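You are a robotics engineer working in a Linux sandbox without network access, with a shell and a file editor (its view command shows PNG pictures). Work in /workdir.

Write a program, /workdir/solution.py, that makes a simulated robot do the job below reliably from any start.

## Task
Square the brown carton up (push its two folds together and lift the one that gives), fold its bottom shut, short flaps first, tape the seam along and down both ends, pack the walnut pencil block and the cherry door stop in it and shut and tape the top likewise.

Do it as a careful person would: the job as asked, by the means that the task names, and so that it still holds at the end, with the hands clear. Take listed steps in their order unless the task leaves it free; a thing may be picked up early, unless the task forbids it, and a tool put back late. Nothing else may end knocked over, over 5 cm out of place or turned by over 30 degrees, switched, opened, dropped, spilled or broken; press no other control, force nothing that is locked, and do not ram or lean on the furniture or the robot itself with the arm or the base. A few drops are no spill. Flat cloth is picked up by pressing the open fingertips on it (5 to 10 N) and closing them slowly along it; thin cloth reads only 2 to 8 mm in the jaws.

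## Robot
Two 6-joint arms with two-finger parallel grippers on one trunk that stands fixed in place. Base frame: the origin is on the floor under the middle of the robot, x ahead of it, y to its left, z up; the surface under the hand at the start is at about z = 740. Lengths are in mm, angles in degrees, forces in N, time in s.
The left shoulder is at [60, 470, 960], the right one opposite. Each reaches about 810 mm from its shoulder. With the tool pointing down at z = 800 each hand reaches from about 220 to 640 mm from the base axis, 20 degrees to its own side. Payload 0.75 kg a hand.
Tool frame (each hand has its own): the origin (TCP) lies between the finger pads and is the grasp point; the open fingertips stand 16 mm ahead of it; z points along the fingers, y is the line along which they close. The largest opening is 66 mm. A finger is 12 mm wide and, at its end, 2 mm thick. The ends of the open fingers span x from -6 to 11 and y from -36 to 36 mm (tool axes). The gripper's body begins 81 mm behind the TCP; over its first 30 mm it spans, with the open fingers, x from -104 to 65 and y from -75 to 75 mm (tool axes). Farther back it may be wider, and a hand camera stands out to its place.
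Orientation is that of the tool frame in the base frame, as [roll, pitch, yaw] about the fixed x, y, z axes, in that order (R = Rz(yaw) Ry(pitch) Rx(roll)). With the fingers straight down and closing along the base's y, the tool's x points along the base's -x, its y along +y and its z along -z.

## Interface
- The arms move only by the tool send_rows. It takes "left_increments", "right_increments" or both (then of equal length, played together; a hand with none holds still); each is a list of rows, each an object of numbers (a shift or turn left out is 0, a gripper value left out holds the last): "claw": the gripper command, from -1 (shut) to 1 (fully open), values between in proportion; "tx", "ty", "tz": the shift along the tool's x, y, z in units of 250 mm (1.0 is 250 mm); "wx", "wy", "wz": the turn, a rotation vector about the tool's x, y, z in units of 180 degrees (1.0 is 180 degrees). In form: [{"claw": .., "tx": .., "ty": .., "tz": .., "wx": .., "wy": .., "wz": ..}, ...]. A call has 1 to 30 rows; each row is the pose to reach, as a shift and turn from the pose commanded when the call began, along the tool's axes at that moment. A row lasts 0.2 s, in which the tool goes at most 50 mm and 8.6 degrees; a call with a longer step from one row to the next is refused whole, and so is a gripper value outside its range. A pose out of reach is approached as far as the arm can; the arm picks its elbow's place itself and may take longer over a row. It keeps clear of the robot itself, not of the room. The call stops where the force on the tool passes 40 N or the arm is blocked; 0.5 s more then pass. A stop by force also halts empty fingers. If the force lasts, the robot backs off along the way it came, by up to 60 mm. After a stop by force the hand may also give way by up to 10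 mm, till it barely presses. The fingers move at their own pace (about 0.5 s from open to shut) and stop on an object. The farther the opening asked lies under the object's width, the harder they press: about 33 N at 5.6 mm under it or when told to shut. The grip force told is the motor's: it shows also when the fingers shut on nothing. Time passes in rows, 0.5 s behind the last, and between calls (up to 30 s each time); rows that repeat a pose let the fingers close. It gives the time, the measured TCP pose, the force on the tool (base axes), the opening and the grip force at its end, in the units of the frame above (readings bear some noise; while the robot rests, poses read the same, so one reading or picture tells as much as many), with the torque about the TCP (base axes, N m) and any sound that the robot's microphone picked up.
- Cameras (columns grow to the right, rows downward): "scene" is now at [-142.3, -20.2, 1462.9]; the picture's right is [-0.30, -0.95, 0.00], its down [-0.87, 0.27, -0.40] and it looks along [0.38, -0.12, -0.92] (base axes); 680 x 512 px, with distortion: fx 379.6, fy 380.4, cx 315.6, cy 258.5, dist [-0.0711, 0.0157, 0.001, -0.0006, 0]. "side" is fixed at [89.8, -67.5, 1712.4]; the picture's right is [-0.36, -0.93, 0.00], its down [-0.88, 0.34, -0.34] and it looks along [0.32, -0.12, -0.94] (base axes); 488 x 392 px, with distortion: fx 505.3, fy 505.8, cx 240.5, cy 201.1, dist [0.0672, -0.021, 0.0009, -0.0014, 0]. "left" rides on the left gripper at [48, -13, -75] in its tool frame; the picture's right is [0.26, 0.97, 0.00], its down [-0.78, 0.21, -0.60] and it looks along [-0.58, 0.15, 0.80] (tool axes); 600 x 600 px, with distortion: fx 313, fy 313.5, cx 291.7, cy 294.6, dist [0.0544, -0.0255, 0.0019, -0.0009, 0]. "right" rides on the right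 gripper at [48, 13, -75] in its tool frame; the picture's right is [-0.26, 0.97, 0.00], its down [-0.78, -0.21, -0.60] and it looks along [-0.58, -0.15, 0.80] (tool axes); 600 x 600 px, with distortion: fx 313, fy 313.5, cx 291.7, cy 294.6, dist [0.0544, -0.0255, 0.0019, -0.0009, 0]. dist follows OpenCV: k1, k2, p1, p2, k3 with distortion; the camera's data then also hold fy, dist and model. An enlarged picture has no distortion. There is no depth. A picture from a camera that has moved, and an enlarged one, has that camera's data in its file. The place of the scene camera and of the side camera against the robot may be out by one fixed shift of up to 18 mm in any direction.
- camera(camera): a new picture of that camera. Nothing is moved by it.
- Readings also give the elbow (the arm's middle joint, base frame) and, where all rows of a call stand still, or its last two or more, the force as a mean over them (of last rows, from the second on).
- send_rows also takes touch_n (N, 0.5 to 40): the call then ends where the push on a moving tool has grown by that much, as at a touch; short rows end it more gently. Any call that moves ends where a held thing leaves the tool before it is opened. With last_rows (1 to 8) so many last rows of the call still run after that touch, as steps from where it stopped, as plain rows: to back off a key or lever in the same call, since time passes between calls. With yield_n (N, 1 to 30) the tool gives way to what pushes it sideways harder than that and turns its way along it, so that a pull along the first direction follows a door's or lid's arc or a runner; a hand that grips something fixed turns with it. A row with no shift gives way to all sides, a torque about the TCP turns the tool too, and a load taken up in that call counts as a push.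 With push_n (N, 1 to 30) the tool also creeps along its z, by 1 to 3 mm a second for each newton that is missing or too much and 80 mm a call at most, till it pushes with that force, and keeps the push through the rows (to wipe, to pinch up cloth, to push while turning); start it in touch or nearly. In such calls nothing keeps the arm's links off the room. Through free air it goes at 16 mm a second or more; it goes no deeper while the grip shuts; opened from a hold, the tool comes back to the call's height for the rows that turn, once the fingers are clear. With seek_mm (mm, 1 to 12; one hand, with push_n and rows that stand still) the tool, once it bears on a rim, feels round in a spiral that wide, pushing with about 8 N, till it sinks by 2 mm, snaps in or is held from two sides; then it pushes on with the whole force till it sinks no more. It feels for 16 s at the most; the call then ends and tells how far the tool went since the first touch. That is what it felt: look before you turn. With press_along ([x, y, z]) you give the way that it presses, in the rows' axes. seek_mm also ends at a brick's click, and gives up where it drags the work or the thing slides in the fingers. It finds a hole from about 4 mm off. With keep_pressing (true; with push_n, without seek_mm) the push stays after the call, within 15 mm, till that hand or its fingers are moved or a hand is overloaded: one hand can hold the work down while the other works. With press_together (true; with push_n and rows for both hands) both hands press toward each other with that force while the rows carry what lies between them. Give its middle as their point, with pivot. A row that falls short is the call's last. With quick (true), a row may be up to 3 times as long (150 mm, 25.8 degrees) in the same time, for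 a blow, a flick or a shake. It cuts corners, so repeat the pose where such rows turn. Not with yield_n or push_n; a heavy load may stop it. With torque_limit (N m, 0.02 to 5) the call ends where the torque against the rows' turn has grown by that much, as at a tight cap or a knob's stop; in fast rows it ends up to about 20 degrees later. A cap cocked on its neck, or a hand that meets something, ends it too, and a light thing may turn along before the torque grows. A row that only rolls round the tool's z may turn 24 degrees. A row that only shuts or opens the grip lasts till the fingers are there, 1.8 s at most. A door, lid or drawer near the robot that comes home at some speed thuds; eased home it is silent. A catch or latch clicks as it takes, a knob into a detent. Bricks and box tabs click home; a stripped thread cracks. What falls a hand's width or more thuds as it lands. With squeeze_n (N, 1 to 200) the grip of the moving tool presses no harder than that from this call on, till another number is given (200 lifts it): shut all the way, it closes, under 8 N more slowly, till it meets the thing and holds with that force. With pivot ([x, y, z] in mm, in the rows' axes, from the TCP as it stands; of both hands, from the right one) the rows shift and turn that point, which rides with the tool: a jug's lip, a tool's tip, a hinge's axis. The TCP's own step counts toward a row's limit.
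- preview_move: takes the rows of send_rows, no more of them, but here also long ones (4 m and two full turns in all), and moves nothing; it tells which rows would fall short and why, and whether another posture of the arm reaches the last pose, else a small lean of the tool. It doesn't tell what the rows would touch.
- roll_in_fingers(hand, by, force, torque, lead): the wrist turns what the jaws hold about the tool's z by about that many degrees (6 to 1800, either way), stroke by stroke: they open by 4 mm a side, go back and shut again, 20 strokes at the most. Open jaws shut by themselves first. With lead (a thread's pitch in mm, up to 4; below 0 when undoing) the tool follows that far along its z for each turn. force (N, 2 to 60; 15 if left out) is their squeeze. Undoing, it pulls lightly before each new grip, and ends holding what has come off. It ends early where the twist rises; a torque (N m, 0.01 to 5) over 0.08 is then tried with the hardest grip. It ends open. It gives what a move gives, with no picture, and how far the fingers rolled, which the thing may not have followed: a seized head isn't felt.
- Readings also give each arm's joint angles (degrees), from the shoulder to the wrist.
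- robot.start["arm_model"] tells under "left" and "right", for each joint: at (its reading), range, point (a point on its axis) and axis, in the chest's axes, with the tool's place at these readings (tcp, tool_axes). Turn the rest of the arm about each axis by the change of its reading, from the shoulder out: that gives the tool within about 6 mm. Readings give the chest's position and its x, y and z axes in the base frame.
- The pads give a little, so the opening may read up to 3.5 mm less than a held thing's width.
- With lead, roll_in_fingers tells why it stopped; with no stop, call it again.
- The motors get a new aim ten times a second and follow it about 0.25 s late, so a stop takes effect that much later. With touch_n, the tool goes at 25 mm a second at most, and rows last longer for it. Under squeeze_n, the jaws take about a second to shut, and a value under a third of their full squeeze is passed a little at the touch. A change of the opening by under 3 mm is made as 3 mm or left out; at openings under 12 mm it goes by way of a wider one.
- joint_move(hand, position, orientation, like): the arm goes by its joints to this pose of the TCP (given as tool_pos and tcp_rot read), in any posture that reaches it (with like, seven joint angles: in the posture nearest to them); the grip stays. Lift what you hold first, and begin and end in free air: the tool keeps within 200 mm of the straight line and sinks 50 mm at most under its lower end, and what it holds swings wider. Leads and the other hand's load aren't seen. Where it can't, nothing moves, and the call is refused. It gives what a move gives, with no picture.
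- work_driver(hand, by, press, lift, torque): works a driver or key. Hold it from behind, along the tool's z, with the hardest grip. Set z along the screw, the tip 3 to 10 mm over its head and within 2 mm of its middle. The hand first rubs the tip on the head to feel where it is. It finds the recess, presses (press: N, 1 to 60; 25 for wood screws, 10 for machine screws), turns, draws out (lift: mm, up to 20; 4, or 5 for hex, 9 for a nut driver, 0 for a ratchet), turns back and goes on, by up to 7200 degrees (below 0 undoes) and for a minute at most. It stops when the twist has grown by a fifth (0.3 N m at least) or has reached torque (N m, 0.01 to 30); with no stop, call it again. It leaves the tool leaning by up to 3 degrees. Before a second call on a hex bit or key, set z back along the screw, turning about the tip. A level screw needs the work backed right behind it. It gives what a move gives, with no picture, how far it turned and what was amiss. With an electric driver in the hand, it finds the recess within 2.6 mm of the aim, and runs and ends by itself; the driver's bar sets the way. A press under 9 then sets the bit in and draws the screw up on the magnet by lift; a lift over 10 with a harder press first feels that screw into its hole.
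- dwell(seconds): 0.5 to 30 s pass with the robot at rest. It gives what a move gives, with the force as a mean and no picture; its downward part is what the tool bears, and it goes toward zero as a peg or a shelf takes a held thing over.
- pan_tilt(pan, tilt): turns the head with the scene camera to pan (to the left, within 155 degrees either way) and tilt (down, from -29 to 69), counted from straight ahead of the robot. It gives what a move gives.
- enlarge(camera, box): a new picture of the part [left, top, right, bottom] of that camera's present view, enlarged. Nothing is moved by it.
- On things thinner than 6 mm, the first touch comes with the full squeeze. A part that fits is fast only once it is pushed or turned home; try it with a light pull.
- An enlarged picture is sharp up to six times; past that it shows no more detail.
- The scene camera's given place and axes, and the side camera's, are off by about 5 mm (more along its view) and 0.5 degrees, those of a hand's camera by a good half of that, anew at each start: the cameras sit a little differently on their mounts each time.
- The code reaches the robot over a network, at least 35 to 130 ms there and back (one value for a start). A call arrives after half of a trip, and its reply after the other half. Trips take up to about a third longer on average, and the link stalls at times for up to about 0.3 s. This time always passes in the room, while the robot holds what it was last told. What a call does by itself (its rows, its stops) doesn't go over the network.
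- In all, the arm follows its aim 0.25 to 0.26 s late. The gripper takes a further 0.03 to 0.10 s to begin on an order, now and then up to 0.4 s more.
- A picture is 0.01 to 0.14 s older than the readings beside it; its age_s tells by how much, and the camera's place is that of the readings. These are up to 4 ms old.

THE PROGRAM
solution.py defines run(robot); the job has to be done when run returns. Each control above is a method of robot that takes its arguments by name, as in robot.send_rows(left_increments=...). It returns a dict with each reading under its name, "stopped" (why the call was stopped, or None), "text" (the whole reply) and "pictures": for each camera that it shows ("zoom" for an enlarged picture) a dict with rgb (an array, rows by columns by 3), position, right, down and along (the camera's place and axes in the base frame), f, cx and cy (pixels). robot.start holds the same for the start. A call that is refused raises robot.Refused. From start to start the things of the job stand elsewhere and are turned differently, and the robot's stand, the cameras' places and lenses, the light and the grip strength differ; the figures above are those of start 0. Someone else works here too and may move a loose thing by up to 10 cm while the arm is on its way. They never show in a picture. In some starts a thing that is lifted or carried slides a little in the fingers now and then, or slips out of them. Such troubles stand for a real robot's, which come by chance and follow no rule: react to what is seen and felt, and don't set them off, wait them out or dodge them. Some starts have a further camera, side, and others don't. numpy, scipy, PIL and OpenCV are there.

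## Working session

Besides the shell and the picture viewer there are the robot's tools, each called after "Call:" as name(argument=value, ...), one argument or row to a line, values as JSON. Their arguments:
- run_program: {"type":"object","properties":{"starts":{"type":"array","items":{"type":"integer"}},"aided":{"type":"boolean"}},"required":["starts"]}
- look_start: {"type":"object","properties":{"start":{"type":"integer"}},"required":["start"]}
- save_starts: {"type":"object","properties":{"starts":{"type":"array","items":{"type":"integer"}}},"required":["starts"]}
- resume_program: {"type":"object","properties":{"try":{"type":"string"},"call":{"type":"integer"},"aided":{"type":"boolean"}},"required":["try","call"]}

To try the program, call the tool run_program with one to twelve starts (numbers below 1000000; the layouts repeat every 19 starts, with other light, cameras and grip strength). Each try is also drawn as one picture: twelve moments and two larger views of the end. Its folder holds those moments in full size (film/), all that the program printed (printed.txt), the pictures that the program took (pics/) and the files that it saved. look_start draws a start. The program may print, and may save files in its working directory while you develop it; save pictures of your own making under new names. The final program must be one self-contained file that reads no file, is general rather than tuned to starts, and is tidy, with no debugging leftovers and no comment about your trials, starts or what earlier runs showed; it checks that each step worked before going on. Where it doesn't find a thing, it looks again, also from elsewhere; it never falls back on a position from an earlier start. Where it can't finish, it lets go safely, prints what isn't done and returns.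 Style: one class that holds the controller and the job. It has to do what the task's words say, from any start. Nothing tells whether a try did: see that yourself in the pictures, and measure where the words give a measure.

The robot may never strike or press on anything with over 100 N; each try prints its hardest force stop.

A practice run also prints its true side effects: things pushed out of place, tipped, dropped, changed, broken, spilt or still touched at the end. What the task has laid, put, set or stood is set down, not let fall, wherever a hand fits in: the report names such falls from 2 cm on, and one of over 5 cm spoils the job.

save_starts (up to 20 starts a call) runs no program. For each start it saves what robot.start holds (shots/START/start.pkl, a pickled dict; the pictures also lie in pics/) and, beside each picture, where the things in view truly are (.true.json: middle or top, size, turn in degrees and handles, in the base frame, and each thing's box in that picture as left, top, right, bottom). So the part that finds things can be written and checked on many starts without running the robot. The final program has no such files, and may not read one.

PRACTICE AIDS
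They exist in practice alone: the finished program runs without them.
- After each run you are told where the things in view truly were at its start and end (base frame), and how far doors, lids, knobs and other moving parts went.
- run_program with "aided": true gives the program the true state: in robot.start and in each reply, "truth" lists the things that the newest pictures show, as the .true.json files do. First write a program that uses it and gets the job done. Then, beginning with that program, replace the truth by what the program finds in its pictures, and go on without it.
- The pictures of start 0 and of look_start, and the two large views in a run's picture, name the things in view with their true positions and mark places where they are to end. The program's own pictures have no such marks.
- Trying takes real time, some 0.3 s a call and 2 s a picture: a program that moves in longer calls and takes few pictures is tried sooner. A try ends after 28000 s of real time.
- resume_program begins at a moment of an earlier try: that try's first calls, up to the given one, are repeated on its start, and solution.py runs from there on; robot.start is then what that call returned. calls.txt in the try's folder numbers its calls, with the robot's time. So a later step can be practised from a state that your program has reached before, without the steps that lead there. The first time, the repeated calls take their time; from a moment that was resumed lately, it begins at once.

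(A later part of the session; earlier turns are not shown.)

```bash
cd /workdir/dev; ls; wc -l core.py; cat core.py
```

```text
core.py
dry.py
e1.py
e10.py
e11.py
e12.py
e13.py
e14.py
e15.py
e16.py
e17.py
e18.py
e19.py
e2.py
e20.py
e21.py
e22.py
e23.py
e24.py
e25.py
e26.py
e27.py
e28.py
e29.py
e3.py
e30.py
e31.py
e32.py
e33.py
e34.py
e35.py
e36.py
e37.py
e38.py
e39.py
e4.py
e40.py
e5.py
e6.py
e7.py
e8.py
e9.py
f1.py
f2.py
fitk.py
lay.py
m.sh
mk.sh
mont.py
rect.py
t1.py
toolview.py
510 core.py
import math, json, pickle, warnings
warnings.simplefilter('ignore')
import numpy as np
import cv2
from PIL import Image
from scipy.spatial.transform import Rotation as Rot, Slerp

def unit(v):
    v=np.asarray(v,float); return v/np.linalg.norm(v)
def rpy2R(a): return Rot.from_euler('xyz',a,degrees=True).as_matrix()
def R2rpy(R): return Rot.from_matrix(R).as_euler('xyz',degrees=True)
def rot(axis,deg): return Rot.from_rotvec(unit(axis)*math.radians(deg)).as_matrix()
def frame(z,y=None,x=None):
    z=unit(z)
    if y is not None:
        y=np.asarray(y,float); y=unit(y-z*(y@z)); x=np.cross(y,z)
    else:
        x=np.asarray(x,float); x=unit(x-z*(x@z)); y=np.cross(z,x)
    return np.column_stack([x,y,z])
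DOWN=frame([0,0,-1],[0,1,0])
UP=np.array([0,0,1.])
np.set_printoptions(precision=1,suppress=True,linewidth=200)

STATE=None
PREVIEW=False
class Count:
    def __init__(s,robot,n): s.__dict__.update(_r=robot,n=n)
    def __getattr__(s,k):
        f=getattr(s._r,k)
        if k in('start','Refused'): return f
        def g(**a):
            s.__dict__['n']+=1
            return f(**a)
        return g
class Dev:
    def __init__(s,robot):
        s.robot=Count(robot,0); s.r=robot.start; s.truth={}
        s.cmd={}; s.v={}
        if STATE:
            import base64
            st=pickle.loads(base64.b64decode(STATE)); s.robot.__dict__['n']=st.pop('n'); s.__dict__.update(st)
            s.note(robot.start)
        else:
            s.note(robot.start)
            for h in('left','right'): s.cmd[h]=s.pose(h)
    def save(s,name):
        r={k:v for k,v in s.r.items() if k!='pictures'}
        pickle.dump(dict(n=s.robot.n,cmd=s.cmd,truth=s.truth,v=s.v,r=r),open(name+'.pkl','wb')); print('SAVED',name,s.robot.n)
    def note(s,r):
        if 'left_tool_pos' in r: s.r=r
        for l in r.get('text','').splitlines():
            if l.startswith('heard'): s.v['heard']=s.v.get('heard','')+l[6:]+('*' if r.get('pictures') else '')
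        for o in r.get('truth',[]) or []: s.truth[o['name']]=o
        return r
    def pose(s,h): return np.array(s.r[h+'_tool_pos'],float),rpy2R(s.r[h+'_tcp_rot'])
    def jm(s,h,p,R,**k):
        r=s.note(s.robot.joint_move(hand=h,position=[float(v) for v in p],orientation=[float(v) for v in R2rpy(R)],**k))
        s.cmd[h]=(np.array(p,float),R)
        if r['stopped']: print('JM stop',r['stopped']); s.cmd[h]=s.pose(h)
        return r
    def play(s,left=None,right=None,claw=None,**k):
        """left/right: lists of (p,R[,claw]) absolute rows"""
        paths={h:v for h,v in(('left',left),('right',right)) if v}
        n=max(len(v) for v in paths.values())
        for h in paths:
            if not s.check(h,paths[h]): raise RuntimeError('limit')
        for h in paths: paths[h]=list(paths[h])+[paths[h][-1]]*(n-len(paths[h]))
        for i in range(0,n,30):
            a={}
            for h,v in paths.items():
                p0,R0=s.cmd[h]; rows=[]
                for q in v[i:i+30]:
                    t=R0.T@(q[0]-p0)/250; w=Rot.from_matrix(R0.T@q[1]).as_rotvec()/math.pi
                    row=dict(tx=t[0],ty=t[1],tz=t[2],wx=w[0],wy=w[1],wz=w[2])
                    if len(q)>2 and q[2] is not None: row['claw']=q[2]
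                    rows.append({a_:float(b) for a_,b in row.items()})
                a[h+'_increments']=rows
            if PREVIEW:
                t=s.robot.preview_move(**a)['text']
                if t and t!=s.v.get('oktext'): print('PREVIEW',t[:300])
                if t and 'oktext' not in s.v: s.v['oktext']=t
            r=s.note(s.robot.send_rows(**a,**k))
            if not r['stopped'] and 'push_n' not in k and 'yield_n' not in k:
                for h,v in paths.items():
                    q=v[min(i+29,n-1)]
                    open('log.jsonl','a').write(json.dumps(dict(h=h,p=list(map(float,q[0])),R=q[1].tolist(),q=joints(r,h).tolist(),F=r[h+'_ft_force'],M=r[h+'_moment']))+'\n')
            if r['stopped']:
                print('STOP',r['stopped'][:90])
                for h in SH: s.cmd[h]=s.pose(h)
                return r
            for h,v in paths.items(): s.cmd[h]=(np.array(v[min(i+29,n-1)][0],float),v[min(i+29,n-1)][1])
        return r
    def line(s,a,b,v=35,w=7.5,n=None):
        d=np.linalg.norm(np.asarray(b[0])-a[0]); rv=Rot.from_matrix(a[1].T@b[1]).as_rotvec()
        n=n or max(1,math.ceil(d/v),math.ceil(math.degrees(np.linalg.norm(rv))/w))
        return [(a[0]+(np.asarray(b[0])-a[0])*t,a[1]@Rot.from_rotvec(rv*t).as_matrix()) for t in np.arange(1,n+1)/n]
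    def path(s,h,pts,v=35,w=7.5):
        out=[];a=s.cmd[h]
        for b in pts:
            if not isinstance(b,tuple): b=(b,a[1])
            b=(np.array(b[0],float),b[1])
            out+=s.line(a,b,v,w); a=b
        return out
    def go(s,h,*pts,v=35,w=7.5,claw=None,**k):
        P=[q+(claw,) for q in s.path(h,pts,v,w)]
        return s.play(**{h:P},**k)
    def go2(s,L,Rr,v=35,w=7.5,claw=None,**k):
        if not isinstance(L,tuple): L=(L,s.cmd['left'][1])
        if not isinstance(Rr,tuple): Rr=(Rr,s.cmd['right'][1])
        n=max(len(s.line(s.cmd['left'],L,v,w)),len(s.line(s.cmd['right'],Rr,v,w)))
        return s.play(left=[q+(claw,) for q in s.line(s.cmd['left'],L,n=n)],right=[q+(claw,) for q in s.line(s.cmd['right'],Rr,n=n)],**k)
    def grip(s,h,c,n=3,**k):
        return s.play(**{h:[s.cmd[h]+(c,)]*n},**k)
    def pic(s,cam,name=None,box=None):
        r=s.robot.camera(camera=cam) if box is None else s.robot.enlarge(camera=cam,box=[int(b) for b in box])
        s.note(r)
        p=list(r['pictures'].values())[0]
        if name:
            Image.fromarray(p['rgb']).save(name+'.png')
            json.dump(dict({k:(v.tolist() if hasattr(v,'tolist') else v) for k,v in p.items() if k!='rgb'},truth=r.get('truth'),read={k:v for k,v in s.r.items() if k.startswith(('left_','right_'))}),open(name+'.json','w'))
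        return p
    def sync(s,h): s.flip(h,s.cmd[h],s.br(h))
    def br(s,h): return 1 if joints(s.r,h)[4]>0 else -1
    def flip(s,h,b,br):
        q=ik(h,*b,br=br)
        if q is None or margin(h,q)<2: raise RuntimeError('unreachable %s %s %s'%(h,b[0],q))
        s.jm(h,*b,like=[float(v) for v in np.insert(q,2,0)])
        if s.br(h)!=br: raise RuntimeError('branch')
    def check(s,h,rows):
        for r_ in rows:
            q=ik(h,r_[0],r_[1],br=s.br(h))
            if q is None or margin(h,q)<2: print('LIMIT',h,r_[0],q); return False
            if plate(hand_pts(h,r_[0],r_[1],0))<8: print('PLATE',h,r_[0],plate(hand_pts(h,r_[0],r_[1],0))); return False
        return True
    def jrows(s,h,b,v=40,w=7.5):
        qa=ik(h,*s.cmd[h],br=s.br(h)); qb=ik(h,*b,br=s.br(h))
        if qb is None or margin(h,qb)<2: raise RuntimeError('unreachable %s %s %s'%(h,b[0],qb))
        n=1
        while True:
            rows=[fk(h,qa+(qb-qa)*t)[:2] for t in np.arange(n+1)/n]
            if all(np.linalg.norm(y[0]-x[0])<v and np.degrees(Rot.from_matrix(x[1].T@y[1]).magnitude())<w for x,y in zip(rows,rows[1:])) and np.abs(qb-qa).max()/n<12: return rows[1:]
            n+=1
    def mv(s,h,b,claw=None,br=None,**k):
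        if br and br!=s.br(h):
            s.flip(h,b,br)
            return s.grip(h,claw) if claw is not None else None
        return s.play(**{h:[q+(claw,) for q in s.jrows(h,b)]},**k)
    def mv2(s,L,Rr,claw=None,br=None,**k):
        for h,b in(('left',L),('right',Rr)):
            w=br
            if isinstance(br,list):
                P=[b]+[x[h=='right'] for x in br]; w=max((1,-1),key=lambda v:min(rate(h,P,v),25)+3*(v==s.br(h))); print('branch',h,w,round(rate(h,P,w)))
            if w and w!=s.br(h): s.flip(h,b,w)
        return s.play(left=[q+(claw,) for q in s.jrows('left',L)],right=[q+(claw,) for q in s.jrows('right',Rr)],**k)
    def tip(s,h,off=(2.5,0,16)):
        p,R=s.pose(h); return p+R@np.array(off,float)
    def show(s,tag='',hands=('left','right'),q=False):
        for h in hands:
            p,R=s.pose(h)
            print(tag,h[0],'t',s.r['clock'],'p',p,'dp',p-s.cmd[h][0],'dR',np.degrees(Rot.from_matrix(R@s.cmd[h][1].T).as_rotvec()),'F',s.r[h+'_ft_force'],'w',s.r[h+'_gripper_width'],*(['q',np.array(s.r[h+'_joint angles'])[[0,1,3,4,5,6]].round()] if q else []))
    def project(s,p,X):
        d=np.asarray(X,float)-p['position']; z=d@p['along']
        return np.array([p['cx']+p['f']*(d@p['right'])/z,p['cy']+p['f']*(d@p['down'])/z])
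    def zoom(s,cam,X,half,name):
        p=s.pic(cam); u=s.project(p,X); H,W=p['rgb'].shape[:2]
        hh=half*H/W
        u[0]=np.clip(u[0],half,W-half);u[1]=np.clip(u[1],hh,H-hh)
        return s.pic(cam,name,[u[0]-half,u[1]-hh,u[0]+half,u[1]+hh])
    def walls(s,tag=''):
        T=s.truth
        c=T.get('brown carton',{})
        print(tag,'t',s.r['clock'],'C',c.get('centre'),c.get('yaw'),c.get('tilt'),'W',[round(T.get('brown carton %s wall'%w,{'now':-999})['now']) for w in('left','right')],*[e[0].upper()+' '+str([round(T.get('brown carton %s %s flap'%(w,e),{'now':-999})['now']) for w in('left','right','front','back')]) for e in('bottom','top')])
def ori(head,elev,roll=0):
    a,e=math.radians(head),math.radians(elev)
    return frame([math.cos(e)*math.cos(a),math.cos(e)*math.sin(a),-math.sin(e)],[-math.sin(a),math.cos(a),0])@rot([0,0,1],roll)
def tcp(tip,R,off=(0,0,16)): return (np.array(tip,float)-R@np.array(off,float),R)
def camR(h):
    sg=1 if h=='right' else -1
    Rc=np.column_stack([[-0.26*sg,0.97,0],[-0.78,-0.21*sg,-0.6],[-0.58,-0.15*sg,0.8]]); U,_,V=np.linalg.svd(Rc)
    return U@V,np.array([48,13*sg,-75.])
def peek(d,h,target,R,dist,name,half=60,ray=(0.1,0,1)):
    Rc,pc=camR(h)
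    p=np.array(target,float)-R@(pc+unit(ray)*dist)
    d.jm(h,p+[0,0,40],R); d.go(h,p); d.show(name,[h]); return d.zoom(h,target,half,name)
def claw(w): return float(np.clip(w/33-1,-1,1))
def floor(d,h,tip,R,off,z0=752,thr=2.5):
    """lower until the reading stops following; returns the read tip height"""
    for z in np.arange(z0,725,-3.):
        d.go(h,tcp([tip[0],tip[1],z],R,off)); p,Rm=d.pose(h)
        if d.r[h+'_ft_force'][2]>7: break
    return (p+Rm@np.array(off,float))[2]
def Ry(a): c,s=math.cos(a),math.sin(a); return np.array([[c,0,s],[0,1,0],[-s,0,c]])
def Rz(a): c,s=math.cos(a),math.sin(a); return np.array([[c,-s,0],[s,c,0],[0,0,1]])
def Rx(a): c,s=math.cos(a),math.sin(a); return np.array([[1,0,0],[0,c,-s],[0,s,c]])
SH={'left':np.array([60,470,960.]),'right':np.array([60,-470,960.])}
MIR={'left':np.array([-1,1,1,-1,1,-1.]),'right':np.ones(6)}
TOOL=np.array([[0,0,1],[0,1,0],[-1,0,0.]])
def fk(h,q):
    a=np.radians(np.asarray(q,float)*MIR[h]); S=SH[h]
    R1=Rz(a[0]); R2=R1@Ry(a[1]); E=S+R2@[60,0,300]; R3=R2@Ry(a[2]-math.pi/2); W=E+R3@[300,0,0]
    R4=R3@Rx(a[3]); R5=R4@Ry(a[4]); R6=R5@Rx(a[5]); P=W+R6@[200,0,0]
    ax=np.array([UP,R1[:,1],R1[:,1],R3[:,0],R4[:,1],R5[:,0]])*MIR[h][:,None]; pt=np.array([S,S,E,W,W,W])
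    J=np.vstack([np.cross(ax,P-pt).T,ax.T])
    return P,R6@TOOL,J,pt
def ik(h,p,R,near=None,br=1):
    W=np.asarray(p,float)-200*R[:,2]-SH[h]; a0=math.atan2(W[1],W[0]); r=math.hypot(W[0],W[1]); D=math.hypot(r,W[2]); L=math.hypot(60,300)
    if D>L+299.5 or D<60: return None
    up=math.atan2(r,W[2])-math.acos((L*L+D*D-300**2)/(2*L*D)); a1=up-math.atan2(60,300)
    a2=(math.atan2(r-L*math.sin(up),W[2]-L*math.cos(up))-a1+1)%(2*math.pi)-1
    M=(Rz(a0)@Ry(a1+a2-math.pi/2)).T@R@TOOL.T
    b=math.acos(np.clip(M[0,0],-1,1)); out=[]
    for sg in(1,-1):
        out.append(np.degrees([a0,a1,a2,math.atan2(sg*M[1,0],-sg*M[2,0]),sg*b,math.atan2(sg*M[0,1],sg*M[0,2])])*MIR[h])
    return out[br<0] if near is None else min(out,key=lambda q:np.abs(q-near)[3:].sum())
def joints(r,h): return np.array(r[h+'_joint angles'])[[0,1,3,4,5,6]]
KQ=np.array([95,400,200,40,90,25.])
def give(h,p,R,F,near):
    """pose to command so that the tool at (p,R) pushes with F"""
    q=ik(h,p,R,near); J=fk(h,q)[2]
    P,Rn,_,_=fk(h,q+np.degrees(J[:3].T@np.asarray(F,float)/1000/KQ))
    return P,Rn
LO=np.array([-175,-104,2,-175,-105,-175.]);HI=np.array([175,70,178,175,126,175.])
def margin(h,q): return min((q-LO).min(),(HI-q).min(),abs(q[4])-5)
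def gunpose(d,prior):
    from scipy.optimize import least_squares
    g=d.truth['red tape gun']; c=np.array(g['centre']); v=c-np.array(g['handles'][0])
    def f(w):
        G=Rot.from_rotvec(w).as_matrix()@prior
        yw=(math.degrees(math.atan2(G[1,0],G[0,0]))-g['yaw']+180)%360-180
        return np.r_[G@[94,17,0]-v,2*(math.degrees(math.acos(np.clip(G[2,2],-1,1)))-g['tilt']),2*yw*math.hypot(G[0,0],G[1,0]),3*w]
    G=Rot.from_rotvec(least_squares(f,np.zeros(3)).x).as_matrix()@prior
    return c,G
class Gun:
    def __init__(s,d): s.d=d; s.S=d.v
    def fit(s):
        d,S=s.d,s.S
        p,R=d.pose('right'); gc,G=gunpose(d,R@S['Rt']); p,R=d.cmd['right']
        S['Rt']=R.T@G; S['nose']=R.T@(gc+G@[142,-51,0]-p)
    def show(s,tag):
        d,S=s.d,s.S
        p,R=d.pose('right'); gc,G=gunpose(d,R@S['Rt'])
        print(tag,'roller',gc+G@[142,-51,0],'axis',np.degrees(G[1:,2]),'al',round(math.degrees(math.asin(-G[1,0]))),'F',d.r['right_ft_force'],d.r['right_moment'],[k for k in d.r if 'sound' in k or 'hear' in k] or '')
    def at(s,X,al):
        Gw=rot(UP,s.S.get('yaw',0))@rot([1,0,0],-al)@np.column_stack([[0,0,-1],[0,-1,0],[-1,0,0]]); R=Gw@s.S['Rt'].T
        return (np.array(X,float)-R@s.S['nose'],R)
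def cframe(d):
    c=np.array(d.truth['brown carton']['centre']); a=math.radians(d.truth['brown carton']['yaw']); u=np.array([math.cos(a),math.sin(a),0]); c[2]=0
    w=np.array([-u[1],u[0],0]); return (lambda s,t,z:c+(s-105)*u+t*w+z*UP),u,math.degrees(a)
def ang(d,n): return d.truth['brown carton '+n]['now']
def boxpts(x,y,z,n=(2,2,2)):
    return np.array([[a,b,c] for a in np.linspace(*x,n[0]) for b in np.linspace(*y,n[1]) for c in np.linspace(*z,n[2])])
def hand_local(h,w):
    sg=1 if h=='right' else -1; P=[]
    for f in np.linspace(0,1,5):
        for s_ in(1,-1):
            P+=[[x,s_*(w/2+y),16-65*f] for x in(-6-24*f,11+19*f*f) for y in(6*f,2+25*f)]
    P=[np.array(P),boxpts((-20,20),(-77,77),(-100,-76),(2,7,2)),boxpts((-120,-65),(-25,25),(-137,-93),(3,3,2)),boxpts((40,65),(13*sg-12,13*sg+12),(-98,-75)),boxpts((-60,30),(-25,25),(-200,-110),(3,2,4))]
    return np.vstack(P)
def hand_pts(h,p,R,w): return hand_local(h,w)@R.T+p
def plate(P): return np.hypot(np.maximum(P[:,0]-185,0),np.maximum(P[:,2]-833,0)).min()
def box(d):
    """true frame of the tube: middle of the walls, columns = along (left->right), axis (bottom->top), front->back"""
    T=d.truth; l,r,b=[T['brown carton %s wall'%k] for k in('left','right','back')]
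    u=unit(np.array(r['centre'])-l['centre']); w=-unit(l['axis']); w=unit(w-u*(w@u))
    return (np.array(l['centre'])+r['centre'])/2,np.column_stack([u,w,np.cross(u,w)])
< truncated lines 320-367 >
...)
        d.mv('left',at(120,950),claw=-1); d.go('left',at(95),v=20); d.go('left',at(-45),v=8); look(d); d.walls('pushed')
        d.go('left',at(40),v=8); d.go('left',at(100,970)); look(d); d.walls('left off')
    d.grip('right',0.3); d.go('right',d.cmd['right'][0]+[0,-45,55],v=15); look(d); print('free',box(d)[0],box(d)[1]*100); d.walls()
def shortflaps(d,end,zh,tops):
    look(d); O,B=box(d); u=unit([B[0,0],B[1,0],0]); u=u if u[1]<0 else -u; hd=math.degrees(math.atan2(u[1],u[0]))
    def at(h,phi,r=50,gap=0):
        n=-u if h=='left' else u; a=math.radians(phi); D=-math.sin(a)*n+math.cos(a)*UP; N=math.cos(a)*n+math.sin(a)*UP
        R=ori(hd+(0 if h=='left' else 180),float(np.interp(phi,[90,140],[45,62])))
        off=min([(-6,0,16),(11,0,16)],key=lambda o:(R@o)@N)
        return tcp(np.array([O[0],O[1],zh])+105*n+r*D+(3.4+gap)*N,R,off)
    d.mv2(at('left',0,90,70),at('right',0,90,70),claw=claw(54),br=[(at('left',f),at('right',f)) for f in(0,45,90,120,150)]); d.go2(at('left',0,50,20),at('right',0,50,20),v=15)
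    e={h:d.pose(h)[0]-d.cmd[h][0] for h in SH}; print(e)
    def sweep(ph,gap=0):
        d.play(**{h:[(p-e[h],R) for f in ph for p,R in[at(h,f,np.interp(f,[90,140],[50,42]),gap)]] for h in SH})
    d.go2(*[(p-e[h],R) for h in SH for p,R in[at(h,0)]],v=6); last=0
    for top in tops:
        sweep(np.arange(last,top+1,5)); look(d); d.walls('bent %d'%top); print(d.r['left_ft_force'],d.r['right_ft_force'],d.pose('left')[0]-d.cmd['left'][0]-e['left'],d.pose('right')[0]-d.cmd['right'][0]-e['right']); d.zoom('scene',[O[0],O[1],920],90,'s%d'%top)
        if abs(ang(d,'left wall')-90)>30: raise RuntimeError('collapsed')
        last=max(0,top-70); sweep(np.arange(top,last-1,-5)); look(d); d.walls('rest')
    d.go2(d.cmd['left'][0]-u*50+UP*70,d.cmd['right'][0]+u*50+UP*70)

def corners(d,rhos,z=885):
    look(d); O,B=box(d); T=d.truth; a=unit(np.array(T['brown carton back wall']['centre'])-O)
    D=105*B[:,0]+75*a; D=unit([D[0],D[1],0]); D=D if D[1]<0 else -D; hd=math.degrees(math.atan2(D[1],D[0])); O[2]=z
    def at(r,dz=0): return tcp(O-r*D+dz*UP,ori(hd,32),(-6,0,16)),tcp(O+r*D+dz*UP,ori(hd+180,32),(-6,0,16))
    d.mv2(*at(215,90),claw=claw(42),br=[at(175),at(130),at(85)]); d.go2(*at(175),v=20); d.show()
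    for r in rhos: d.go2(*at(r),v=6); look(d); d.walls(r)
    d.go2(*at(170),v=6); d.go2(*at(215,90)); look(d); d.walls('rest')
def boxes(h,w):
    sg=1 if h=='right' else -1; B=[('rail',(-20,20),(-77,77),(-100,-76)),('d405',(-120,-65),(-25,25),(-137,-93)),('cube',(40,65),(13*sg-12,13*sg+12),(-98,-75)),('body',(-60,30),(-25,25),(-230,-100))]
    for f in(1/3,2/3,1):
        for s_ in(1,-1): B.append(('fing',(-6-20*f,11+14*f*f),tuple(sorted((s_*w/2,s_*(w/2+2+20*f)))),(16-65*f,16-65*(f-1/3))))
    return B
def cloud(B,step=12):
    return [(b[0],boxpts(*b[1:],[int((v[1]-v[0])/step)+2 for v in b[1:]])) for b in B]
def gap(A,pa,Ra,B,pb,Rb):
    best=(999,'')
    for na,P in cloud(A):
        Q=(P@Ra.T+pa-pb)@Rb
        for b in B:
            lo,hi=np.array(b[1:]).T; D=np.linalg.norm(np.maximum(np.maximum(lo-Q,Q-hi),0),axis=1).min()
            if D<best[0]: best=(round(D),na+'-'+b[0])
    return best
def hands_gap(L,Rr,wl=0,wr=0): return gap(boxes('left',wl),*L,boxes('right',wr),*Rr)
def upright(d):
    look(d); O,B=box(d); u=unit([B[0,0],B[1,0],0]); u=u if u[1]<0 else -u
    return np.array([O[0],O[1],0]),u,np.cross(UP,u),math.degrees(math.atan2(u[1],u[0]))
def longwall(d,O,w,side):
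    b=np.array(d.truth['brown carton back wall']['centre']); b[2]=0
    return b if (b-O)@w*side>0 else 2*O-b
def pinch(d,h,X,u,g=25):
    s=1 if h=='left' else -1; g=math.radians(g); z=-UP*math.cos(g)+s*u*math.sin(g)
    R=frame(z,x=s*u); a=tcp(X-z*75,R); b=tcp(X,R)
    br=max((1,-1),key=lambda v:rate(h,[a,b],v)); print('pinch',h,br,rate(h,[a,b],br))
    d.mv(h,a,claw=1,br=br); d.go(h,tcp(X-z*45,R),v=15); e=d.pose(h)[0]-d.cmd[h][0]; d.go(h,(b[0]-e,R),v=12); d.grip(h,-1,n=4); d.show('pinched',[h])
def shortpose(h,H,n,phi,r,gap=0,skew=0,elev=None):
    a=math.radians(phi); D=-math.sin(a)*n+math.cos(a)*UP; N=math.cos(a)*n+math.sin(a)*UP
    R=ori(math.degrees(math.atan2(-n[1],-n[0]))+skew,elev or float(np.interp(phi,[90,140],[45,62])))
    return tcp(H+r*D+(3.4+gap)*N,R,min([(-6,0,16),(11,0,16)],key=lambda o:(R@o)@N))
def pinchfold(d,tops,zh=912.5):
    O,u,w,hd=upright(d); T=d.truth; l=np.array(T['brown carton left wall']['centre']); l[2]=zh
    if (l-O)@u>0: l[:2]=2*O[:2]-l[:2]
    b=longwall(d,O,w,1); a=unit(b-O); n=np.cross(UP,a); H=l-n*1.7+a*18; g=math.radians(8)
    def at(phi,r=42):
        f=math.radians(phi); D=-math.sin(f)*n+math.cos(f)*UP; N=math.cos(f)*n+math.sin(f)*UP
        return tcp(H+r*D+1.7*N,frame(-D*math.cos(g)+a*math.sin(g),x=-a))
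    P=[at(0,100),at(0),at(25),at(50)]; br=max((1,-1),key=lambda v:rate('right',P,v)); print('pinchfold',br,rate('right',P,br))
    d.mv('right',P[0],claw=1,br=br); d.go('right',at(0,85)); e=d.pose('right')[0]-d.cmd['right'][0]
    f=lambda *x:(at(*x)[0]-e,at(*x)[1])
    d.go('right',f(0),v=12); d.grip('right',-1,n=4); d.show('pinched',['right']); last=0
    for top in tops:
        d.play(right=[(f(x)[0]-UP*3,f(x)[1]) for x in np.arange(last,top+1,3)]); last=top; look(d); d.walls(top); d.show('',['right']); print(d.r['right_moment'])
    d.zoom('scene',O+UP*920,100,'pf')
    d.grip('right',0.6); d.go('right',f(last-12,60),f(last-12,115),v=10); look(d); d.walls('rest')
def sides(d,zs=912.5):
    """hinge middles and outward normals: S1,S2 short (S1 toward +y/+x), L1,L2 long"""
    look(d); O,B=box(d); O=O*[1,1,0]; u=unit(B[:,0]*[1,1,0]); a=unit((np.array(d.truth['brown carton back wall']['centre'])-O)*[1,1,0])
    if u@[.5,1,0]<0: u=-u
    w=np.cross(UP,u); a=a if a@w>0 else -a; n=np.cross(a,UP)
    return dict(O=O,u=u,w=w,S1=(O+105*u+zs*UP,n),S2=(O-105*u+zs*UP,-n),L1=(O+75*a+(zs+3.5)*UP,w),L2=(O-75*a+(zs+3.5)*UP,-w))
def flapdirs(n,phi):
    f=math.radians(phi); return -math.sin(f)*n+math.cos(f)*UP,math.cos(f)*n+math.sin(f)*UP
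def pinchfold(d,h,H,n,top,gs=(0,10,-10,20,-20),off=0):
    def at(phi,r,g,s):
        a=s*np.cross(n,UP); D,N=flapdirs(n,phi); g=math.radians(g)
        return tcp(H+r*D+1.7*N+a*(18+off),frame(-D*math.cos(g)+a*math.sin(g),x=-a))
    sc=lambda g,s,br:min(20,rate(h,[at(0,100,g,s),at(0,42,g,s),at(top/2,42,g,s),at(top,42,g,s),at(top-15,115,g,s)],br))-abs(g-8)*.2+3*(br==d.br(h))
    g,s,br=max(((g,s,br) for g in(0,8,16,24) for s in(1,-1) for br in(1,-1)),key=lambda c:sc(*c)); print('pinchfold',g,s,br,sc(g,s,br))
    d.mv(h,at(0,100,g,s),claw=1,br=br); d.go(h,at(0,85,g,s)); e=d.pose(h)[0]-d.cmd[h][0]
    f=lambda *x:(at(*x,g,s)[0]-e,at(*x,g,s)[1])
    d.go(h,f(0,42),v=12); d.grip(h,-1,n=4); d.show('pinched',[h])
    d.play(**{h:[(f(x,42)[0]-UP*3,f(x,42)[1]) for x in np.arange(0,top+1,3)]+[(f(x,42)[0]-UP*3,f(x,42)[1]) for x in np.arange(top,top-28,-4)]}); look(d); d.walls(top)
    d.grip(h,0.3); d.go(h,f(top-30,115),v=15); look(d); d.walls('rest')
def pushpose(H,n,phi,r,gap,R,W=0):
    D,N=flapdirs(n,phi); off=min([(x,y,16) for x in(-6,11) for y in(-W/2-2,W/2+2)],key=lambda o:(R@o)@N)
    return tcp(H+r*D+(3.4+gap)*N,R,(off[0],0,16))
def hd(v): return math.degrees(math.atan2(v[1],v[0]))
def carry(d,h,S,key,goal,dyaw):
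    H,n=S[key]; O=S['O']; goal=np.array([goal[0],goal[1],0.])
    def at(t,r,g,s):
        a=s*np.cross(n,UP); g=math.radians(g); p,R=tcp(H+r*UP+1.7*n,frame(-UP*math.cos(g)+a*math.sin(g),x=-a)); Q=rot(UP,dyaw*t)
        return (O+(goal-O)*t+Q@(p-O),Q@R)
    sc=lambda g,s,br:min(20,rate(h,[at(0,100,g,s),at(0,42,g,s),at(.5,42,g,s),at(1,42,g,s),at(1,105,g,s)],br))-abs(g)*.1+3*(br==d.br(h))
    g,s,br=max(((g,s,br) for g in(-16,-8,0,8,16,24) for s in(1,-1) for br in(1,-1)),key=lambda c:sc(*c)); print('carry',g,s,br,sc(g,s,br))
    d.mv(h,at(0,105,g,s),claw=claw(45),br=br); d.go(h,at(0,88,g,s)); e=d.pose(h)[0]-d.cmd[h][0]
    f=lambda *x:(at(*x,g,s)[0]-e,at(*x,g,s)[1])
    d.go(h,f(0,42),v=12); d.grip(h,-1,n=4); d.show('pinched',[h])
    d.go(h,*[f(t,47) for t in np.linspace(0,1,7)],f(1,43),v=12,w=4); d.grip(h,claw(40)); d.go(h,f(1,110),v=20)
def pushpair(d,K,steps,r=((45,90),(58,48)),W=30,el=((45,100),(40,58)),start=0,skew=(0,0)):
    def at(h,phi,gap=0):
        H,n=K[h]; return pushpose(H,n,phi,np.interp(phi,*r),gap,ori(hd(-n)+skew[h=='right'],np.interp(phi,*el)))
    d.mv2(at('left',start,90),at('right',start,90),claw=claw(W),br=[(at('left',f),at('right',f)) for f in(start,60,90,max(steps))]); d.go2(at('left',start,20),at('right',start,20),v=15)
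    e={h:d.pose(h)[0]-d.cmd[h][0] for h in SH}; print(e); d.v['e']=e
    def sweep(ph): d.play(**{h:[(p-e[h],R) for f in ph for p,R in[at(h,f)]] for h in SH})
    last=start-10
    for top in steps:
        sweep(np.linspace(last,top,int(abs(top-last)/5)+1)); rep(d,'bent %d'%top); last=top
        if d.r['stopped'] or abs(ang(d,'left wall')-90)>25: raise RuntimeError('collapsed')
    return at
def seam(d,z=916):
    """P(s,t,z): s toward the near end, t toward the left side (flap A)"""
    look(d); O,B=box(d); O=O*[1,1,0]; u=unit(B[:,0]*[1,1,0]); u=u if u[0]<0 else -u; w=np.cross(u,UP)
    return (lambda s,t,h:O+s*u+t*w+(z+h)*UP),u,w
def arc(r,phi,half,th=3.4,z0=0):
    f=math.radians(phi); return half-r*math.sin(f)+th*math.cos(f),z0+r*math.cos(f)+th*math.sin(f)
def settle(d,h,goal,n=2,mask=(1,1,1),v=10):
    for i in range(n):
        e=(goal[0]-d.pose(h)[0])*mask
        if np.abs(e).max()<1.2: break
        d.go(h,(d.cmd[h][0]+np.clip(e,-15,15),goal[1]),v=v)
    return d.cmd[h][0]-goal[0]
def rep(d,tag):
    look(d); T=d.truth; O,B=box(d)
    print(tag,'t',d.r['clock'],O,round(hd(B[:,0])),'W',round(ang(d,'left wall')),*[[round(ang(d,'%s %s flap'%(w,e))) for w in('left','right','front','back')] for e in('bottom','top')],*[np.array(d.r[h+'_ft_force']).round() for h in SH],*[(d.pose(h)[0]-d.cmd[h][0]).round() for h in SH],d.r['right_gripper_width'])
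def jgo(d,h,qb,n):
    qa=ik(h,*d.cmd[h],br=d.br(h))
    for t in np.arange(1,n+1)/n:
        q=qa+(qb-qa)*t; p,R=fk(h,q)[:2]; d.jm(h,p,R,like=[float(v) for v in np.insert(q,2,0)])
def takegun(d):
    d.pic('scene'); g=d.truth['red tape gun']; gc=np.array(g['centre']); P=gc+rot(UP,g['yaw'])@[-56,-17,0]; P[2]=740+16+7
    def Rof(sk): return rot(UP,g['yaw']+sk+180)@DOWN
    sk=max((0,-6,6,-12,12),key=lambda k:min(10,175-abs(ik('right',P,Rof(k))[5]))-abs(k)*.1); Rg=Rof(sk); G=rot(UP,g['yaw']+sk); turn=np.sign(ik('right',P,Rg)[5]); print('skew',sk,ik('right',P,Rg))
    d.mv('right',(P+[0,0,130],Rg),claw=claw(56),br=1); d.go('right',P+[0,0,45],v=20); e=settle(d,'right',(P+[0,0,45],Rg))
    d.go('right',P+e,v=10); d.grip('right',-1,n=5); d.show('gun',['right'])
    N=G@[209,-34,-23]; y=G[:,1]
    def up(a): Q=rot(y,a); return (np.r_[P[:2],740-(Q@N)[2]]+e+UP*3+[.4*a,.4*a,0],rot(UP,turn*1.1*a)@Q@Rg)
    d.v['Rt']=Rg.T@G; d.v['nose']=Rg.T@G@[198,-34,6]
    d.go('right',*[up(a) for a in range(5,56,5)],v=12,w=4); p,R=d.cmd['right']; d.go('right',p+UP*60,v=12); d.pic('scene'); d.pic('right'); Gun(d).show('raised')
def gunat(d,X,al,trav):
    Gw=rot(np.cross(UP,trav),al)@np.column_stack([-UP,-trav,np.cross(UP,trav)]); R=Gw@d.v['Rt'].T
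    return (np.array(X,float)-R@d.v['nose'],R)
def gunrep(d,tag,P,u,w):
    look(d); d.pic('right'); p,R=d.pose('right'); gc,G=gunpose(d,R@d.v['Rt']); X=gc+G@[142,-51,0]-P(0,0,0); O,B=box(d); O=O-P(0,0,-50)
    print(tag,'t',d.r['clock'],'roller',np.array([X@u,X@w,X[2]]),'axis',np.degrees([G[:,2]@u,G[2,2]]),'al',round(math.degrees(math.asin(-G[:,0]@u))),'box',np.array([O@u,O@w,O[2]]),[round(ang(d,k+' bottom flap')) for k in('front','back')],'F',np.array([u,w,UP])@d.r['right_ft_force'],np.array([u,w,UP])@d.r['left_ft_force'],[k for k in d.truth if 'tape' in k and 'gun' not in k],d.v.pop('heard',''))
def roller(d,P,u,w,tag=None):
    d.pic('scene'); d.pic('right'); p,R=d.pose('right'); gc,G=gunpose(d,R@d.v['Rt']); X=gc+G@[142,-51,0]; M=np.array([u,w,UP]); Y=M@(X-P(0,0,0))
    L=M@(X-p); m=M@d.r['right_moment']
    if tag is not None: print(tag,'roller',Y,'axis',np.degrees([G[:,2]@u,G[2,2]]),'al',round(math.degrees(math.asin(-G[:,0]@u))),'lever',L.round(),'F',M@d.r['right_ft_force'],'M',m*10,d.r['right_gripper_width'],d.v.pop('heard',''))
    return Y
def press(d,F,hands,n=4):
    for i in range(n):
        e={h:np.clip((F-d.r[h+'_ft_force'][2])/1.1,-6,12) for h in hands}
        if max(abs(v) for v in e.values())<2.5: break
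        d.play(**{h:d.path(h,[d.cmd[h][0]-UP*e[h]],v=5) for h in hands})
def turn2(d,goal,dpsi,z):
    look(d); O,B=box(d); O=O*[1,1,0]; u=unit(B[:,0]*[1,1,0]); w=np.cross(UP,u); goal=np.array([*goal,0.])
    C=[a*u+b*w for a in(-85,0,85) for b in(-52,0,52) if a or b]; want=rot(UP,103-dpsi/2)[:,0]
    r=max(C,key=lambda v:unit(v)@want+np.linalg.norm(v)/1500); Rs={'left':ori(-68,42),'right':ori(50,55)}
    def at(t,h): return [tcp(O+(goal-O)*t+sg*rot(UP,dpsi*t)@r+UP*(z+h),Rs[k],(11,0,16)) for k,sg in(('left',1),('right',-1))]
    d.mv2(*at(0,60),claw=-1,br=1); d.go2(*at(0,22),v=15); e=[d.pose(h)[0]-d.cmd[h][0] for h in SH]
    d.go2(*[(p-x,R) for (p,R),x in zip(at(0,-6),e)],v=7); press(d,9,SH); e=[d.cmd[h][0]-q[0] for h,q in zip(SH,at(0,0))]
    T=np.linspace(0,1,25)[1:]; d.play(**{h:[(at(t,0)[i][0]+e[i],Rs[h]) for t in T] for i,h in enumerate(SH)}); rep(d,'turned')
    d.go2(*[d.cmd[h][0]+UP*90 for h in SH],v=15); rep(d,'free')
def inline(d):
    d.pic('scene'); g=d.truth['red tape gun']; gc=np.array(g['centre']); G=rot(UP,g['yaw']); R=ori(g['yaw'],90,0)
    tip=gc+G@[-87,-17,0]; tip[2]=748; P,R=tcp(tip,R,(2.5,0,16)); d.v['Rt']=R.T@G
    d.mv('right',(P+UP*130,R),claw=claw(56),br=1); d.go('right',P+UP*50,v=20); e=settle(d,'right',(P+UP*50,R))
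    d.go('right',P+e,v=10); d.grip('right',-1,n=5); X=P+UP*300+G@[20,0,0]; d.go('right',X,v=15); E=90
    for i in range(4):
        d.pic('scene'); d.pic('right'); Gun(d).fit(); T=d.v['Rt']; rel=math.degrees(math.atan2(T[0,0],T[2,0])); print('rel',E,rel)
        if abs(rel)<3: break
        E+=rel; d.go('right',(X,ori(g['yaw'],E)),w=4)
def swivel(d,goal,dpsi,z,sq=8):
    """one stroke; returns the angle it tried"""
    look(d); O,B=box(d); O=O*[1,1,0]; a=hd(B[:,0]); goal=np.array([*goal,0.]); C=[]
    for k in range(4):
        f=(a+90*k)%360
        if 52<=f<=152: C.append((abs(np.clip(f+dpsi,55,150)-f)-.01*abs(f-100),f,np.clip(f+dpsi,55,150),108.5 if k%2==0 else 78.5))
    _,f0,f1,half=max(C)
    def at(t,gap,h=0):
        f=f0+(f1-f0)*t; n=rot(UP,f)[:,0]; X=O+(goal-O)*t+UP*(z+h)
        return [tcp(X+n*(half+gap),ori(-72+.45*(f-108),40),(-6,0,16)),tcp(X-n*(half+gap),ori(50+.55*(f-50),42),(-6,0,16))]
    d.mv2(*at(0,30,95),claw=-1,br=1); d.go2(*at(0,22),v=20); e=[d.pose(h)[0]-d.cmd[h][0] for h in SH]
    f=lambda *a:[(p-x,R) for (p,R),x in zip(at(*a),e)]
    d.go2(*f(0,-sq),v=6); rep(d,'clamp'); T=np.linspace(0,1,25)[1:]; d.play(**{h:[f(t,-sq)[i] for t in T] for i,h in enumerate(SH)}); rep(d,'turned %d'%(f1-f0))
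    d.go2(*f(1,22),v=6); d.go2(*f(1,35,120),v=25); rep(d,'free'); O,B=box(d)
    return (hd(B[:,0])-a+180)%360-180
```

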